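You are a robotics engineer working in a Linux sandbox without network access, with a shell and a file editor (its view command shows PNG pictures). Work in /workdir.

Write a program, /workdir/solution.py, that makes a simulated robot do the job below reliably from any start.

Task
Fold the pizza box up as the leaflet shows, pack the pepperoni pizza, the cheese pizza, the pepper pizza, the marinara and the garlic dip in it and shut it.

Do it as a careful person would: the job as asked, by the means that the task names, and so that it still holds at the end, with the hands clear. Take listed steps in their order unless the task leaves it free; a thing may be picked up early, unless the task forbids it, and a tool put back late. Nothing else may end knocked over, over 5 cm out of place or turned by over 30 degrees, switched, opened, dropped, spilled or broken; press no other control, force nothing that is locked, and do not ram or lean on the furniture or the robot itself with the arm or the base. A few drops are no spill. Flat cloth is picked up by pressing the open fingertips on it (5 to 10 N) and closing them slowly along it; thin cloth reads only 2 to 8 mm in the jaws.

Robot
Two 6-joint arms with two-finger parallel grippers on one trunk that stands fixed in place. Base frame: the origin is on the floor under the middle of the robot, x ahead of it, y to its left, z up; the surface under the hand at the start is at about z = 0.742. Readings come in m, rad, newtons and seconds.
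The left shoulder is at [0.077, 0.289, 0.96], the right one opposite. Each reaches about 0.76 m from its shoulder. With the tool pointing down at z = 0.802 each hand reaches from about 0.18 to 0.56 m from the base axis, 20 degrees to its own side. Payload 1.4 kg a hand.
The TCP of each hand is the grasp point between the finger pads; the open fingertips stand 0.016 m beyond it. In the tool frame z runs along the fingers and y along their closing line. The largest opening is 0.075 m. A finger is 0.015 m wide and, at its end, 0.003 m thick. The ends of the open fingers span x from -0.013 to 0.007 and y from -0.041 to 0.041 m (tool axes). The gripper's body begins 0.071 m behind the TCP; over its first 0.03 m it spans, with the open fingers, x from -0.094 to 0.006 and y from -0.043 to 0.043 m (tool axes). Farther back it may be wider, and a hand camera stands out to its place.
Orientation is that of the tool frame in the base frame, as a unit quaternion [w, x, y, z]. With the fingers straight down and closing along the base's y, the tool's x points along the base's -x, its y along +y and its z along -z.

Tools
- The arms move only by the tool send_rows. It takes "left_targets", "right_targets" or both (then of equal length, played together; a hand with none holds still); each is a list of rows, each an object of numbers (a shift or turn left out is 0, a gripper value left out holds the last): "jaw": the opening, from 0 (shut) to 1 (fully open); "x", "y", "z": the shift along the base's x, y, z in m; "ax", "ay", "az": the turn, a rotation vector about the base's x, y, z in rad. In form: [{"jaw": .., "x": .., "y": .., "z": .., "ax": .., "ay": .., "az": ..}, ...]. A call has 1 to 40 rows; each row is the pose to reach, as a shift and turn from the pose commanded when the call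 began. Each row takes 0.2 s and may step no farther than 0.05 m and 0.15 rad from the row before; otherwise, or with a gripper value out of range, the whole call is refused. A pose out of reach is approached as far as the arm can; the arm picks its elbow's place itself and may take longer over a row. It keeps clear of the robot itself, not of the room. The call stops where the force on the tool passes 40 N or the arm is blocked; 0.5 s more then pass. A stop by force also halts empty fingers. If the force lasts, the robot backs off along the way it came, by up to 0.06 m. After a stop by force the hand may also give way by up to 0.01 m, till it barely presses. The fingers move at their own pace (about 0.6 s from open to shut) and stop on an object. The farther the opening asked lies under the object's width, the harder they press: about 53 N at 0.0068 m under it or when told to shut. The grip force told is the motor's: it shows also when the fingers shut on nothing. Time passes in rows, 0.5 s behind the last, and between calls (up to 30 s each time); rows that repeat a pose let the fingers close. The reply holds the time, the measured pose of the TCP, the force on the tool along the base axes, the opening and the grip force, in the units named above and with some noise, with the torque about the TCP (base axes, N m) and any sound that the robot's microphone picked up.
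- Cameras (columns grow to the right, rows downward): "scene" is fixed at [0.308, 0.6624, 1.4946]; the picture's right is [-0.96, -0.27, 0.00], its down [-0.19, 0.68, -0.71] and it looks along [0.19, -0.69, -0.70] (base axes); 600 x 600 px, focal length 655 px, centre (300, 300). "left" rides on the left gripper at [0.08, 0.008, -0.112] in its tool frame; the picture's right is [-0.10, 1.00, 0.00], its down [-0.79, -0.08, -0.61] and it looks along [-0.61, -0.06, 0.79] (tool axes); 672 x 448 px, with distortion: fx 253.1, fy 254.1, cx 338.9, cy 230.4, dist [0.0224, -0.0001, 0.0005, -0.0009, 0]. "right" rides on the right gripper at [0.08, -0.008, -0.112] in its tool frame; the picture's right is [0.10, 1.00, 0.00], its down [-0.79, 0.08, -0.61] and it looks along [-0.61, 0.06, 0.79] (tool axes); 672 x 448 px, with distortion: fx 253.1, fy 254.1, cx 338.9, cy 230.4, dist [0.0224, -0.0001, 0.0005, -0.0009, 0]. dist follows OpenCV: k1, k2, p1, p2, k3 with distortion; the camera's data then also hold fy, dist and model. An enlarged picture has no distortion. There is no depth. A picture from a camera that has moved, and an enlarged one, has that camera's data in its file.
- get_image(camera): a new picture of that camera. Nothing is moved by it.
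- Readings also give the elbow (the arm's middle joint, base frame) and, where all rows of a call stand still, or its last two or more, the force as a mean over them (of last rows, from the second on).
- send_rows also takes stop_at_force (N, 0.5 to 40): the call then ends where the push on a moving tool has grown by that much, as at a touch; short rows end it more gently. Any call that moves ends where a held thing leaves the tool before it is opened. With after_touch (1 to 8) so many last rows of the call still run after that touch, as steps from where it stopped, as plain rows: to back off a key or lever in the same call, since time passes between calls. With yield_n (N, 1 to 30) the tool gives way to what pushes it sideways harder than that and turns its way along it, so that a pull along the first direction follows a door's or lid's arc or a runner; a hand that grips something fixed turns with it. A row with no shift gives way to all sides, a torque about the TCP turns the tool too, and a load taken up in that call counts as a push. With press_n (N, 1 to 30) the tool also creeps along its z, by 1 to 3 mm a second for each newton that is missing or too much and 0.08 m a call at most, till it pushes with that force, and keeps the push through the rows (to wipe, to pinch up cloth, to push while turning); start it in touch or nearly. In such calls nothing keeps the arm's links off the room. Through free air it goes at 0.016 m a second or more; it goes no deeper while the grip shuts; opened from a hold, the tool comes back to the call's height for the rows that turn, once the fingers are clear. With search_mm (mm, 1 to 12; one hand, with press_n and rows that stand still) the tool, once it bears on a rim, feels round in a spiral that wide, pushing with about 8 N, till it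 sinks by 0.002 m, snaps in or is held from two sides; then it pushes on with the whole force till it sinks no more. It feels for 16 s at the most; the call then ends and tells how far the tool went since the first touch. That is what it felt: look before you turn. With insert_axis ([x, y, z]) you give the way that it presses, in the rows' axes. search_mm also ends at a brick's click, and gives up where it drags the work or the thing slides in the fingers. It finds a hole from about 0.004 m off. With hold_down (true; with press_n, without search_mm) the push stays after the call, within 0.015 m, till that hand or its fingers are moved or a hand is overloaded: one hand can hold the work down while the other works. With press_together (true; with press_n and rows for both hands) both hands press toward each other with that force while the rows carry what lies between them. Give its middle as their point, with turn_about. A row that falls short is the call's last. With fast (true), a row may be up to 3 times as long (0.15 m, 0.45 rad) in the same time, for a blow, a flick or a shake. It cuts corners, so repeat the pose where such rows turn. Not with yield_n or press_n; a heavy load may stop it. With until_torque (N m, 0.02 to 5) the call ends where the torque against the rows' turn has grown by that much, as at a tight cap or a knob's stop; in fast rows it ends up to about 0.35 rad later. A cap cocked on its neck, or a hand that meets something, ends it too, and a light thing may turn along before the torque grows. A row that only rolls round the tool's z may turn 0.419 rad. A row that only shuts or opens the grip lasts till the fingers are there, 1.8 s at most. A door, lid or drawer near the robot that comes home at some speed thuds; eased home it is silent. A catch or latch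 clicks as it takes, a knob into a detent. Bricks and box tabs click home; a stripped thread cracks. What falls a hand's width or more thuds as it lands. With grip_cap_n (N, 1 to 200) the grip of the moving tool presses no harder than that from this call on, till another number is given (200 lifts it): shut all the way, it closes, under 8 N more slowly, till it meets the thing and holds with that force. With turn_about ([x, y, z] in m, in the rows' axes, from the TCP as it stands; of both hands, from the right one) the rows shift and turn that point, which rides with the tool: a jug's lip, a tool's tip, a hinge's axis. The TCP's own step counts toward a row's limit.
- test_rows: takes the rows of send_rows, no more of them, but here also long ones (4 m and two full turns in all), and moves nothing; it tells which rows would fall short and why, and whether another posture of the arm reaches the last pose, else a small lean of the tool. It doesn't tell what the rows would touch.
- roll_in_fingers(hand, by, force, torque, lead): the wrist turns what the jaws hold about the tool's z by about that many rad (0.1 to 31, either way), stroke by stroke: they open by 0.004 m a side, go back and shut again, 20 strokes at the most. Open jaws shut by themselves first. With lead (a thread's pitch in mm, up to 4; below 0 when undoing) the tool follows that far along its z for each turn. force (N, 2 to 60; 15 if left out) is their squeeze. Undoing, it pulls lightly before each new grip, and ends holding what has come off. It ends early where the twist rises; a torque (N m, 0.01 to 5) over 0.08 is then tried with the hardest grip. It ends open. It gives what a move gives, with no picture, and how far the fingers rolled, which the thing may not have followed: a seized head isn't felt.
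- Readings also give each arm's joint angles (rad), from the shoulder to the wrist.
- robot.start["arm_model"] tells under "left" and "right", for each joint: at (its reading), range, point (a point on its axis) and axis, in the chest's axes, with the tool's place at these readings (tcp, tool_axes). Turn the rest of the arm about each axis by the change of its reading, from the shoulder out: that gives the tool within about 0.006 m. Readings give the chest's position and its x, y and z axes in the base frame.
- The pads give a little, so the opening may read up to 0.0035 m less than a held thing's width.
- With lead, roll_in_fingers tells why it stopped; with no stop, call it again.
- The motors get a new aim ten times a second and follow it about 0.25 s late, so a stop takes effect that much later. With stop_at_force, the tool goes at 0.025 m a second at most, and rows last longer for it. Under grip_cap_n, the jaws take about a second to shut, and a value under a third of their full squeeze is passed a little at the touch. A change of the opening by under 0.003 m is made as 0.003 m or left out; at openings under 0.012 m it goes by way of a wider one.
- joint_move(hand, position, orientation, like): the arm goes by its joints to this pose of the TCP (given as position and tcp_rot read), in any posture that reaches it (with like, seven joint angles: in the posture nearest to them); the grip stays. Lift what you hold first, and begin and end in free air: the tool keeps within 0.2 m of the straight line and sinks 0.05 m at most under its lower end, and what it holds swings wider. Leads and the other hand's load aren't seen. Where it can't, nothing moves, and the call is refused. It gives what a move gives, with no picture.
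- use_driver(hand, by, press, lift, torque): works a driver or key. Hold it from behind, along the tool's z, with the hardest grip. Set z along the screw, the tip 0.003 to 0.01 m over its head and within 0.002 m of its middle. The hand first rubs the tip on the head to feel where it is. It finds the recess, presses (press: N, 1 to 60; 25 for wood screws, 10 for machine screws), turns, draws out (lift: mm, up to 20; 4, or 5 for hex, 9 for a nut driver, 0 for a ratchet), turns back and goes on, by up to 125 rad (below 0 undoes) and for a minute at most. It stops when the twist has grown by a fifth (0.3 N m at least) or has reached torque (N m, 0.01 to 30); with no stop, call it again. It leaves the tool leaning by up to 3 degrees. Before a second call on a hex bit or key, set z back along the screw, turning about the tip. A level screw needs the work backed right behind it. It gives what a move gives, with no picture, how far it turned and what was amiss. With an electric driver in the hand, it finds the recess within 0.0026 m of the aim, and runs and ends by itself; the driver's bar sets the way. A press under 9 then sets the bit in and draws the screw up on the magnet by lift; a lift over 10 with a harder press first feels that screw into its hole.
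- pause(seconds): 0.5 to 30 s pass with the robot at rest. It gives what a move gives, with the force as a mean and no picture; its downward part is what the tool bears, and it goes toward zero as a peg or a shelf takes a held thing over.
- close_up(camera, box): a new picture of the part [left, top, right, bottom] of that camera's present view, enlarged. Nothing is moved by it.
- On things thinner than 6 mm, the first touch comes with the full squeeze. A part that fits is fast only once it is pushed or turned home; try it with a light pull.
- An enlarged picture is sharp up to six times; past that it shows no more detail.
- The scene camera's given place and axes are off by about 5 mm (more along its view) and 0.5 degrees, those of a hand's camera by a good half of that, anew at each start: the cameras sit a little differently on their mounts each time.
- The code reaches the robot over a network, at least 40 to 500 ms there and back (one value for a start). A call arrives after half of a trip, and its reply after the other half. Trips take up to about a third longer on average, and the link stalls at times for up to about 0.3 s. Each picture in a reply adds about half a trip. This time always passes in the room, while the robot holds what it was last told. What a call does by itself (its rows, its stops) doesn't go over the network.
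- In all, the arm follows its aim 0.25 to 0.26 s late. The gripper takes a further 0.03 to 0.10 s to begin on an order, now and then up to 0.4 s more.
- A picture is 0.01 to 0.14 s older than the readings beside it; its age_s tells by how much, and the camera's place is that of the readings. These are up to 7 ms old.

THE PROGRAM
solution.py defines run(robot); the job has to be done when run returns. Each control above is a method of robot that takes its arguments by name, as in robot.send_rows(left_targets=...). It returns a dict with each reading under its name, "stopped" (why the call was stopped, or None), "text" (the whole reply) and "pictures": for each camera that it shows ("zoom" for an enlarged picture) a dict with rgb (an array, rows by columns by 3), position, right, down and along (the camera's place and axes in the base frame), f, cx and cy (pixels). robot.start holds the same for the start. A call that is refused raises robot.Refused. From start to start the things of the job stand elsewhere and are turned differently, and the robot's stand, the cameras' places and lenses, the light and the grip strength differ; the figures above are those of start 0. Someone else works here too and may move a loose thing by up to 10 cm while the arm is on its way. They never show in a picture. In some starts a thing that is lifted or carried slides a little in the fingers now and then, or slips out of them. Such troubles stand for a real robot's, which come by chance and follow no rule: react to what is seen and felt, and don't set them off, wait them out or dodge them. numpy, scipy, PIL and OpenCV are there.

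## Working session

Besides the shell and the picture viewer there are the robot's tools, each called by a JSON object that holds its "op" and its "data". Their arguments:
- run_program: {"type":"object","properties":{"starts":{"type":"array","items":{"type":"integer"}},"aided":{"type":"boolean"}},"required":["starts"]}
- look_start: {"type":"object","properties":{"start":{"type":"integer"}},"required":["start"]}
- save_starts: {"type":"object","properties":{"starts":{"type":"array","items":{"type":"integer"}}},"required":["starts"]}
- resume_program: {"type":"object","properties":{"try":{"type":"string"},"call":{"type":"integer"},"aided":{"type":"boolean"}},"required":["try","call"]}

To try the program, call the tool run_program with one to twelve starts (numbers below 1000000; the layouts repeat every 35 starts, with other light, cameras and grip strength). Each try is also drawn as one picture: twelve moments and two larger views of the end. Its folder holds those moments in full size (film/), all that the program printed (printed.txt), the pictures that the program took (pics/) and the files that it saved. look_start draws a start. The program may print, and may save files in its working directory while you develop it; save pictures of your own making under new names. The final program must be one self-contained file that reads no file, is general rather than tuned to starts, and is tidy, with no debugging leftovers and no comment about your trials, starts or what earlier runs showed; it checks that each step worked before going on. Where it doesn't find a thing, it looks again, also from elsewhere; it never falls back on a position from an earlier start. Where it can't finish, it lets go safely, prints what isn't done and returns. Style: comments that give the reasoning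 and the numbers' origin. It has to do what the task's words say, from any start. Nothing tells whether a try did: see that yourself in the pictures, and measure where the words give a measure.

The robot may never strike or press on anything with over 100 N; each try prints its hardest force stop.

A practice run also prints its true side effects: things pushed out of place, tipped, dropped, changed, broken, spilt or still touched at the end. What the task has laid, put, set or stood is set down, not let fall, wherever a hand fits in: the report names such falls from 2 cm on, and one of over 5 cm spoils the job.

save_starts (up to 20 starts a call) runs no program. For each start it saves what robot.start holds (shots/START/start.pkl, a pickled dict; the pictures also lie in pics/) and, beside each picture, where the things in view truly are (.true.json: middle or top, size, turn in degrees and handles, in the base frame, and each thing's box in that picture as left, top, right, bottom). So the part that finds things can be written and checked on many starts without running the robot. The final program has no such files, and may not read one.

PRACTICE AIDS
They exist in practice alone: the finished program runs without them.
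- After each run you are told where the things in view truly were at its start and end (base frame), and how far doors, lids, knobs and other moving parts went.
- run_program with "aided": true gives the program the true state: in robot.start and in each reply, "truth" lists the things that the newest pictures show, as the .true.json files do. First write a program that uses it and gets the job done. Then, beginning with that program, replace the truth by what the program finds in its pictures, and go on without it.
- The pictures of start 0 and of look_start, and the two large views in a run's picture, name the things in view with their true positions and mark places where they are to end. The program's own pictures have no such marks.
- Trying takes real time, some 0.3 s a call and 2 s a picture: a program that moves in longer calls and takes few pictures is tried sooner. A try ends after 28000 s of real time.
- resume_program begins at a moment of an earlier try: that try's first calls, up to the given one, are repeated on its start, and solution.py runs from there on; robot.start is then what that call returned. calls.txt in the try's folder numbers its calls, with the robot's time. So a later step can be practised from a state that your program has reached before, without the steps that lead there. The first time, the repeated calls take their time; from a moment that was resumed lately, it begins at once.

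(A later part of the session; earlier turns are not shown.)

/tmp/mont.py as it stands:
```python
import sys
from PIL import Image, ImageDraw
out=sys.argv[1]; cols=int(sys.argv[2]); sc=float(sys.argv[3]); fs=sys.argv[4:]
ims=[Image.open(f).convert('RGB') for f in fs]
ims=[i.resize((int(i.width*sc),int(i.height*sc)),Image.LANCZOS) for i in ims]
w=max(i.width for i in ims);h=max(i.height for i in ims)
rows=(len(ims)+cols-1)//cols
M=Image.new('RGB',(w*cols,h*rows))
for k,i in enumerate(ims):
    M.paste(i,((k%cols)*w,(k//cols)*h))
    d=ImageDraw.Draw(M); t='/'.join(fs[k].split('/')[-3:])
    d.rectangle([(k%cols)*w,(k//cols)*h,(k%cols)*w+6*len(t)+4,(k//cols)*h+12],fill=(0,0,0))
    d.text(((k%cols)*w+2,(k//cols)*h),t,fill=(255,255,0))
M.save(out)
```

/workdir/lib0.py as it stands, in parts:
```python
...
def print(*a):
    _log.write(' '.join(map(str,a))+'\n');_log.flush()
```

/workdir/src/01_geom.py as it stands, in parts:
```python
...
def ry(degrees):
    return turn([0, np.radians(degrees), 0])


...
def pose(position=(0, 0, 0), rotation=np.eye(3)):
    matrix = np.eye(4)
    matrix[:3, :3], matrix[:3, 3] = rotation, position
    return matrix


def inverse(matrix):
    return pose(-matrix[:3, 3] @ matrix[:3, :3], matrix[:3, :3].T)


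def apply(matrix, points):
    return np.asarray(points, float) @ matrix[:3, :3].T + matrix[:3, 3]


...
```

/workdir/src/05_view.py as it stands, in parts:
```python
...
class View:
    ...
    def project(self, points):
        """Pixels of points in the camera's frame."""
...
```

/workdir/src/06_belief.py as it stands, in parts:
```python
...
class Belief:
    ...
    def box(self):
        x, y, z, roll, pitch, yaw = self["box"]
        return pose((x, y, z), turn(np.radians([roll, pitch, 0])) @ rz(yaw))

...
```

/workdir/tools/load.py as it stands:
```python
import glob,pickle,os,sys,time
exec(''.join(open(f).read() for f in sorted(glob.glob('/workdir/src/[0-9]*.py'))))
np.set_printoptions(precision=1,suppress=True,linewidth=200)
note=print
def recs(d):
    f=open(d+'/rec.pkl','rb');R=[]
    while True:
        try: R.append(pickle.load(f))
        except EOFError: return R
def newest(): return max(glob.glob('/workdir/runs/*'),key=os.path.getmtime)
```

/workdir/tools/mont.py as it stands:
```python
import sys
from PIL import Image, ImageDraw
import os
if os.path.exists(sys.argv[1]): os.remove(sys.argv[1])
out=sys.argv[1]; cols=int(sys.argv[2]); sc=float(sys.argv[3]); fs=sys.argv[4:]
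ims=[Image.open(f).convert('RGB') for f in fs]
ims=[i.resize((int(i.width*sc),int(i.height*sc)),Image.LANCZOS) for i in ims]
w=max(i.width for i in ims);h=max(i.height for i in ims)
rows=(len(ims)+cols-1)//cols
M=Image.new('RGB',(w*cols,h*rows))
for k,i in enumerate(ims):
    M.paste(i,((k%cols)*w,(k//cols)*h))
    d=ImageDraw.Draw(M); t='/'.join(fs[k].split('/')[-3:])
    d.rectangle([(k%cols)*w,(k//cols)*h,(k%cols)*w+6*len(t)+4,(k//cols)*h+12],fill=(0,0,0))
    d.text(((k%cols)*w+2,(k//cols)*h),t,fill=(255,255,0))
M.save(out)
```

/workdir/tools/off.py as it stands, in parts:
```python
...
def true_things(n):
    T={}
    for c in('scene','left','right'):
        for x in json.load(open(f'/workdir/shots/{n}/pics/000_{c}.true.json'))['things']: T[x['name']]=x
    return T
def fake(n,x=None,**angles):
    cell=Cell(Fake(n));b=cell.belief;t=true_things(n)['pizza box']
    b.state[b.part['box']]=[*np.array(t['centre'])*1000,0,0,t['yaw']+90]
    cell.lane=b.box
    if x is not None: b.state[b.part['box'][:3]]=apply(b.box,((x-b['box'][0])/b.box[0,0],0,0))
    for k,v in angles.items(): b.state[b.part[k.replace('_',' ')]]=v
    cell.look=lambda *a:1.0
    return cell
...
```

```bash
cd /workdir && rm -rf old/src_v9 && cp -r src old/src_v9 && sed -n 22,135p src/06_belief.py && sed -n 246,330p src/06_belief.py && cat src/07_find.py
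```

```text
class Belief:
    # Standard deviations (mm, degrees) before anything has been seen, after the robot's data.
    # "play" is what the model leaves out; it is drawn anew for each picture.
    ARM_SPREAD = {"joints": [1.2, 1.2, 1.2, 3, 2, 2], "foot": [8, 4, 3, 0.8, 0.8, 0.1],
                  "mount": [3, 3, 3, 0.3, 0.3, 0.3], "play": [0.5, 0.5, 0.5, 0.2, 0.2, 0.2]}
    # Creases in a row are sought together, over these angles.
    ROWS = [("front", "top", "inner"), ("back", "lid")]
    RANGES = {"front": range(0, 97, 6), "top": (3, 35, 82), "inner": range(0, 131, 8),
              "back": range(0, 91, 6), "lid": range(-9, 100, 3)}
    WRIST_SAG = 0.0075    # degrees that the wrist's hinge gives per mm of the hand's overhang

    def __init__(self, start, chains):
        self.chains, self.reading = chains, start
        self.locked = set()    # the creases that the front wall's tabs hold fast
        spread = {"box": [15, 15, 8, 0.01, 0.01, 3], "scene": [5, 5, 10, 0.5, 0.5, 0.5]}
        spread.update({name: [0.01] for name in CREASES})
        spread.update({(hand, name): values for hand in HANDS for name, values in self.ARM_SPREAD.items()})
        ends = np.cumsum([len(values) for values in spread.values()])
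        self.part = {name: np.arange(end - len(values), end) for (name, values), end in zip(spread.items(), ends)}
        self.state = np.zeros(ends[-1])
        self.covariance = np.diag(np.concatenate(list(spread.values())) ** 2.0)

    def __getitem__(self, name):
        values = self.state[self.part[name]]
        return values if len(values) > 1 else values[0]

    def spread(self, name):
        return np.sqrt(self.covariance[self.part[name], self.part[name]]).squeeze()

    def loosen(self, name, spread):
        self.covariance[self.part[name], self.part[name]] += np.square(spread)

    def assume(self, name, value, spread):
        """Forget what was known about a part of the state."""
        self.state[self.part[name]] = value
        self.covariance[self.part[name]] = self.covariance[:, self.part[name]] = 0
        self.loosen(name, spread)

    def vague(self):
        return [name for name in CREASES if self.spread(name) > 8]

    def box_may_slide(self, distance):
        self.loosen("box", [distance, distance, 0, 0, 0, distance / 2])

    @property
    def box(self):
        x, y, z, roll, pitch, yaw = self["box"]
        return pose((x, y, z), turn(np.radians([roll, pitch, 0])) @ rz(yaw))

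    @property
    def angles(self):
        return {name: self[name] for name in CREASES}

    def panels(self, changes):
        """Each panel's pose, were some crease angles or the box's pose different."""
        box = changes.get("box", self.box)
        return {name: box @ frame for name, frame in panel_poses({**self.angles, **changes}).items()}

    def edges(self, changes):
        """The points of the blank's edges, were some crease angles or the box's pose different."""
        frames = np.array(list(self.panels(changes).values()))[EDGE_PANEL]
        return np.einsum("nij,nj->ni", frames[:, :3, :3], EDGE_POINT) + frames[:, :3, 3]

    def joints(self, hand):
        return self.chains[hand].solve(read_pose(self.reading, hand))    # finer than their own readings

    def gap(self, hand):
        return 1000 * self.reading[hand + "_finger_gap"]

    def offsets(self, hand, joints):
        """By how much the joints truly stand beyond their readings."""
        offsets = self[hand, "joints"]
        offsets[3] += self.WRIST_SAG * (74 + 56 * np.sin(joints[4])) * np.sin(joints[1:4].sum())
        return np.radians(offsets)

    def foot(self, hand):
        """The motion that takes an arm's base from its stated pose to its true one."""
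        point = self.chains[hand].points[0]
        return pose(point) @ small_motion(self[hand, "foot"]) @ pose(-point)

    def tool_at(self, hand, joints):
        """The tool's true pose at these joint readings."""
        return self.foot(hand) @ self.chains[hand].forward(joints + self.offsets(hand, joints))[0]

    def joints_for(self, hand, tool):
        joints = self.chains[hand].solve(inverse(self.foot(hand)) @ tool)
        return joints - self.offsets(hand, joints - self.offsets(hand, joints))

    def tool(self, hand):
        return self.tool_at(hand, self.joints(hand))

    def camera(self, view):
        """The true pose of a view's camera, and its twist for each entry of the state."""
        slopes, hand = np.zeros((len(self.state), 6)), view.camera
        if hand == "scene":
            slopes[self.part["scene"]] = twists(view.stated)
            return view.stated @ small_motion(self["scene"]), slopes
        tool = self.tool(hand) @ small_motion(self[hand, "play"])
        camera = tool @ self.mount(view)
        _, points, axes = self.chains[hand].forward(self.joints(hand))
        for name, rows in (("joints", hinge_twists(points, axes)), ("foot", twists(pose(points[0]))),
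                           ("mount", twists(camera)), ("play", twists(tool))):
            slopes[self.part[hand, name]] = rows
        return camera, slopes

    def mount(self, view):
        return inverse(read_pose(self.reading, view.camera)) @ view.stated @ small_motion(self[view.camera, "mount"])

    def measure(self, slopes, errors, spread):
        gain = self.covariance @ slopes.T @ np.linalg.inv(slopes @ self.covariance @ slopes.T
                                                          + spread ** 2 * np.eye(len(errors)))
        self.state = self.state + gain @ errors
        self.covariance = self.covariance - gain @ slopes @ self.covariance

    def fit(self, view, solids):
        """Fit the parts of the box whose shape is known, then seek each vague crease by itself.

        A crease stays vague unless its own edges are plainly seen.
        """
        for hand in HANDS:
            self.assume((hand, "play"), 0, self.ARM_SPREAD["play"])
        prior, stiffness = self.state.copy(), np.linalg.inv(self.covariance)
        vague = self.vague()
        edges = np.flatnonzero(~carried_edges(*vague))
        line = self.outline(view, edges, solids)
        # Edges only draw from nearby, so start from the most promising of many random states too.
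        draws = np.random.default_rng(0).standard_normal((600, len(prior))) @ np.linalg.cholesky(self.covariance).T
        for name in vague:
            draws[:, self.part[name]] = 0
        some = slice(None, None, 1 + len(line.index) // 120)
        shifts = draws @ self.edge_slopes(view, line)[some].T
        across, found = view.nearest(line.pixels[some] + shifts[..., None] * line.normals[some], line.normals[some],
                                     line.strong[some], 12)
        promise = (found * np.exp(-0.5 * (across / 5) ** 2)) @ line.weights[some]
        results = []
        for self.state in [prior, *(prior + draws[np.argsort(-promise)[:3]])]:
            results.append(self.refine(view, edges, prior, stiffness, solids))
        _, self.state, information = max(results, key=lambda result: result[0])
        for name in list(vague):
            row = [other for other in self.row_of(name) if other in vague]
            others = [other for other in vague if other not in row]
            if row[:1] != [name] or any(carries(other, name) for other in others):
                continue
            before = self.state.copy()
            self.sweep(view, row, solids)
            _, _, sharper = self.refine(view, np.flatnonzero(carried_edges(name) | ~carried_edges(*others)), prior, stiffness, solids)
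            line = self.outline(view, np.flatnonzero(carried_edges(name)), solids)
            borne = np.bincount(EDGE_PANEL[line.index], line.weights * (self.support(view, line) - 0.45), len(PANELS))
            plain = [other for other, best in zip(PANELS, np.maximum(borne, CARRIES @ borne)) if other in row and best > 2]
            if name in plain:
                vague, information = [other for other in vague if other not in plain], sharper
            else:
                self.state = before
        spreads = {name: self.spread(name) for name in vague}
        self.covariance = np.linalg.inv(information)
        self.covariance = (self.covariance + self.covariance.T) / 2
        for name, spread in spreads.items():
            self.assume(name, prior[self.part[name]], spread)

    def row_of(self, name):
        return next((row for row in self.ROWS if name in row), (name,))

    def see_box(self, view, least=0.75):
        """Take a picture in if the box can be made to fit it, and tell whether it could.

        The crease of a panel whose edges are missing is doubted and sought anew; failing that,
        the box's place is doubted.
        """
        state, covariance, vague = self.state, self.covariance, self.vague()
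        solids, fits = self.robot_solids(view.camera), []
        for slide, share in ((0, least), (12, 0.8)):
            doubted = set()
            for _ in range(3):
                self.state, self.covariance = state.copy(), covariance.copy()
                self.box_may_slide(slide)
                for name in set(CREASES) - self.locked:    # bent creases creep a little
                    self.loosen(name, 10 if name in doubted else 0.7 * (abs(self[name]) > 4))
                self.fit(view, solids)
                line = self.outline(view, np.flatnonzero(~carried_edges(*set(vague) & set(self.vague()))), solids)
                due, seen = (np.bincount(EDGE_PANEL[line.index], weights, len(PANELS))
                             for weights in (line.weights, line.weights * self.support(view, line)))
                self.share=seen.sum()/max(due.sum(),1);self.doubted=sorted(doubted);tell_fit(self,view)
                if seen.sum() > max(share * due.sum(), 15):
                    fits.append((seen.sum() - 0.3 * due.sum() - 2 * len(doubted), self.state, self.covariance))
                lacking = np.maximum(0.5 * due - seen, CARRIES @ (0.5 * due - seen))
                missing = {other for name, lack in zip(CREASES, lacking[1:]) if lack > 2 for other in self.row_of(name)}
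                if missing <= doubted | self.locked:
                    break
                doubted |= missing
            if fits:
                break
        _, self.state, self.covariance = max(fits, key=lambda fit: fit[0], default=(0, state, covariance))
        return bool(fits)


Outline = namedtuple("Outline", "index points local pixels normals strong weights camera slopes frames")


# ---------------------------------------------------------------------------------------------
# Finding things on the table, in pictures redrawn as seen from above.
# ---------------------------------------------------------------------------------------------

def from_above(belief, view, xs, ys, height):
    """A view's colours over a level grid (rows along x), and where the robot doesn't hide them."""
    camera, _ = belief.camera(view)
    points = np.stack([*np.meshgrid(xs, ys, indexing="ij"), np.full((len(xs), len(ys)), height)], -1)
    local = apply(inverse(camera), points)
    pixels = view.project(local).astype(np.float32)
    coarse = points[::3, ::3]
    hidden = np.zeros(coarse.shape[:2], np.uint8)
    for frame, planes in belief.robot_solids(view.camera):
        hidden |= hides(frame, planes, camera[:3, 3], coarse.reshape(-1, 3), 3).reshape(hidden.shape)
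    hidden = np.repeat(np.repeat(hidden, 3, 0), 3, 1)[:len(xs), :len(ys)]
    colours = cv2.remap(view.rgb, pixels, None, cv2.INTER_LINEAR).astype(np.float32)
    return colours, view.within(pixels) & (local[..., 2] > 25) & (hidden == 0)


def find_box(belief, view):
    """Seek the box wherever the arms could work on it, and tell whether it was found.

    It is tried where its shape, as the camera would see it, best matches what is white.
    """
    step, height = 3.0, belief["box"][2]
    xs, ys = np.arange(-70, 930, step), np.arange(-750, 550, step)
    colours, seen = from_above(belief, view, xs, ys, height)
    green = colours[..., 1] - (colours[..., 0] + colours[..., 2]) / 2
    table = seen & (green > 0.06 * colours[..., 1]) & (colours[..., 1] >= colours[..., 0])
    level = np.median(colours[table].min(1)) if table.any() else 120
    white = seen & ~table & (colours.min(2) > level) & (colours.min(2) > 0.75 * colours.max(2))
    evidence = np.float32(white) - np.float32(seen & ~white) * np.where(table, 1, 0.3).astype(np.float32)
    eye = belief.camera(view)[0][:3, 3] - belief["box"][:3]
    origin, places = np.array([90, 115]), []
    for yaw in range(-60, 61, 3):
        shape = np.zeros((215, 210), np.uint8)
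        for name, frame in panel_poses(belief.angles).items():
            corners = apply(frame, [(x, y, 0) for x, y in PANELS[name][3]]) @ rz(yaw).T
            corners = (eye + (corners - eye) * eye[2] / (eye[2] - corners[:, 2:]))[:, :2] / step + origin
            cv2.fillConvexPoly(shape, np.int32(corners[:, ::-1].round()), 1)
        # Card inside the outline and none in a band of 2 cm round it.
        template = 2 * np.float32(shape) - cv2.dilate(shape, np.ones((15, 15)))
        _, score, _, (column, row) = cv2.minMaxLoc(cv2.matchTemplate(evidence, template, cv2.TM_CCORR))
        places.append((score, xs[row + origin[0]], ys[column + origin[1]], yaw))
    state, covariance, tried = belief.state, belief.covariance, []
    for _, *place in sorted(places, reverse=True):
        if len(tried) < 3 and all(np.abs(np.subtract(place, other) * (1, 1, 2)).max() > 12 for other in tried):
            tried.append(place)
            belief.state, belief.covariance = state.copy(), covariance.copy()
            belief.state[belief.part["box"][[0, 1, 5]]] = place
            belief.box_may_slide(10)
            if belief.see_box(view, 0.7):
                return True
    belief.state, belief.covariance = state, covariance
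    return False
```

```bash
cd /workdir && cat > /tmp/a.py <<'E'
exec(open('tools/off.py').read())
import collections
D=collections.defaultdict(list)
for n in range(20):
    T=true_things(n);c=fake(n);B=inverse(c.belief.box)
    for k,t in T.items():
        if not k.startswith('pizza box') and 'centre' in t:
            D[k].append([*apply(B,np.array(t['centre'])*1000),t['yaw']+90-c.belief['box'][5],*np.array(t['size'])*1000])
for k,v in D.items():
    v=np.array(v);print(k,len(v),'min',v[:,:4].min(0).round(),'max',v[:,:4].max(0).round(),'size',v[:,4:].min(0).round(),v[:,4:].max(0).round())
E
python3 /tmp/a.py; python3 tools/mont.py v/m.png 4 0.5 $(for n in 1 2 5 7 12 13 17 19; do echo shots/$n/pics/000_scene.png; done)
```

```text
Traceback (most recent call last):
  File "/tmp/a.py", line 8, in <module>
    D[k].append([*apply(B,np.array(t['centre'])*1000),t['yaw']+90-c.belief['box'][5],*np.array(t['size'])*1000])
                                                      ~^^^^^^^
KeyError: 'yaw'
```

View /workdir/v/m.png

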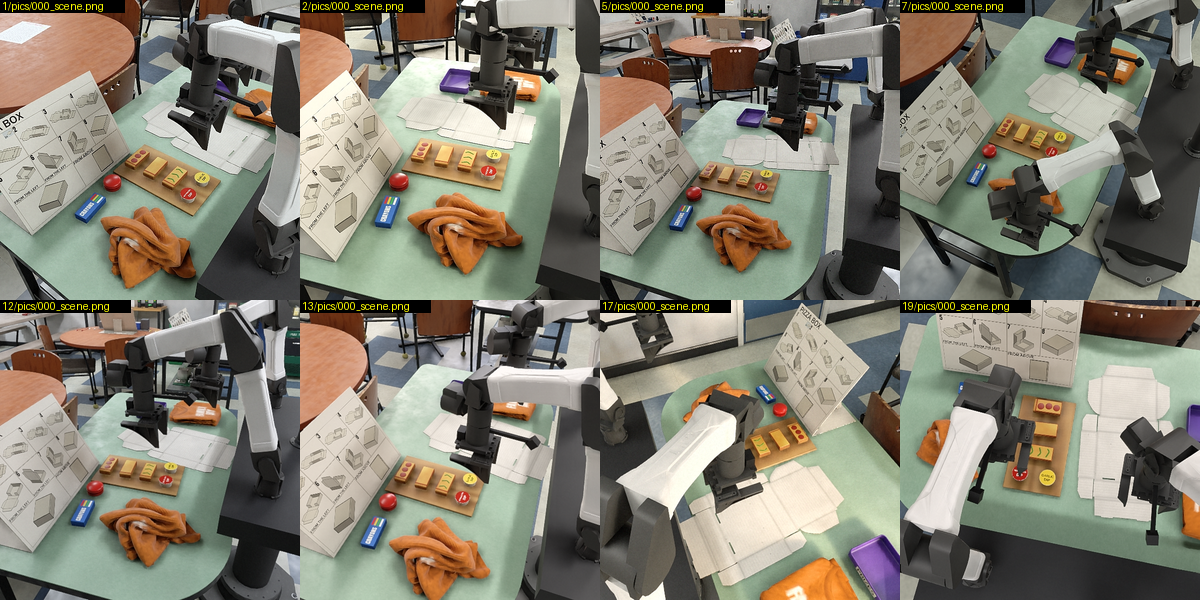

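```bash
cd /workdir && cat > /tmp/a.py <<'E'
exec(open('tools/off.py').read())
import collections
D=collections.defaultdict(list);ims=[]
for n in range(20):
    T=true_things(n);c=fake(n);B=inverse(c.belief.box)
    for k,t in T.items():
        if not k.startswith('pizza box') and 'centre' in t:
            D[k].append([*apply(B,np.array(t['centre'])*1000),t.get('yaw',-90)+90-c.belief['box'][5],*np.array(t['size'])*1000])
    if n in (1,5,7,13,17,19):
        v=c.scene;im=v.rgb[...,::-1].copy()
        F=c.belief.box@pose((235,0,0),ry(20))
        P=v.project(apply(inverse(v.stated)@F,[(0,165,0),(0,570,0),(0,570,330),(0,165,330)]))
        cv2.polylines(im,[np.int32(P)],True,(0,0,255),2);ims.append(cv2.resize(im,(360,360),interpolation=cv2.INTER_AREA))
cv2.imwrite('v/m.png',np.vstack([np.hstack(ims[:3]),np.hstack(ims[3:])]))
for k,v in D.items():
    v=np.array(v);print(k,len(v),'min',v[:,:4].min(0).round(),'max',v[:,:4].max(0).round(),'size',v[:,4:].min(0).round(),v[:,4:].max(0).round())
E
python3 /tmp/a.py
```

```text
Traceback (most recent call last):
  File "/tmp/a.py", line 8, in <module>
    D[k].append([*apply(B,np.array(t['centre'])*1000),t.get('yaw',-90)+90-c.belief['box'][5],*np.array(t['size'])*1000])
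                                                                                                       ~^^^^^^^^
KeyError: 'size'
```

View /workdir/v/m.png

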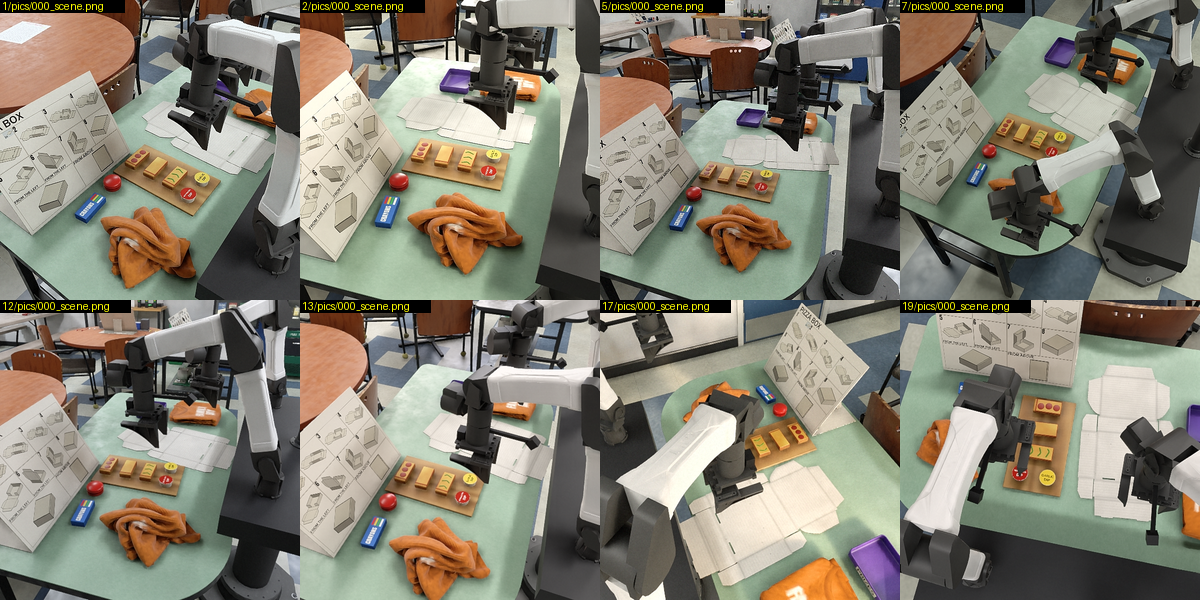

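```bash
cd /workdir && rm v/m.png; sed -i "s/t\['size'\]/t.get('size',[0,0,0])/" /tmp/a.py && python3 /tmp/a.py
```

```text
pepperoni pizza 20 min [121. 209.  15. -10.] max [336. 290.  16.  13.] size [86. 42. 19.] [86. 42. 19.]
cheese pizza 20 min [ 48. 222.  15.  -9.] max [263. 281.  16.  15.] size [86. 42. 19.] [86. 42. 19.]
pepper pizza 20 min [-25. 226.  15. -12.] max [190. 277.  16.  12.] size [86. 42. 19.] [86. 42. 19.]
marinara 20 min [-103.  270.   17.  -11.] max [128. 313.  17.  13.] size [45. 45. 21.] [45. 45. 21.]
garlic dip 20 min [-91. 190.  17. -11.] max [113. 233.  17.  13.] size [45. 45. 21.] [45. 45. 21.]
wooden serving board 9 min [ 18. 246.   2. -11.] max [146. 278.   3.  13.] size [170. 300.   8.] [170. 300.   8.]
orange t-shirt 13 min [-115.  474.   25.  -14.] max [176. 517.  25.  10.] size [0. 0. 0.] [0. 0. 0.]
yo-yo 2 min [148. 381.  14.  -2.] max [185. 414.  15.   3.] size [54. 54. 32.] [54. 54. 32.]
folded orange t-shirt 1 min [-105. -252.   30.   -3.] max [-105. -252.   30.   -3.] size [215. 244.  21.] [215. 244.  21.]
```

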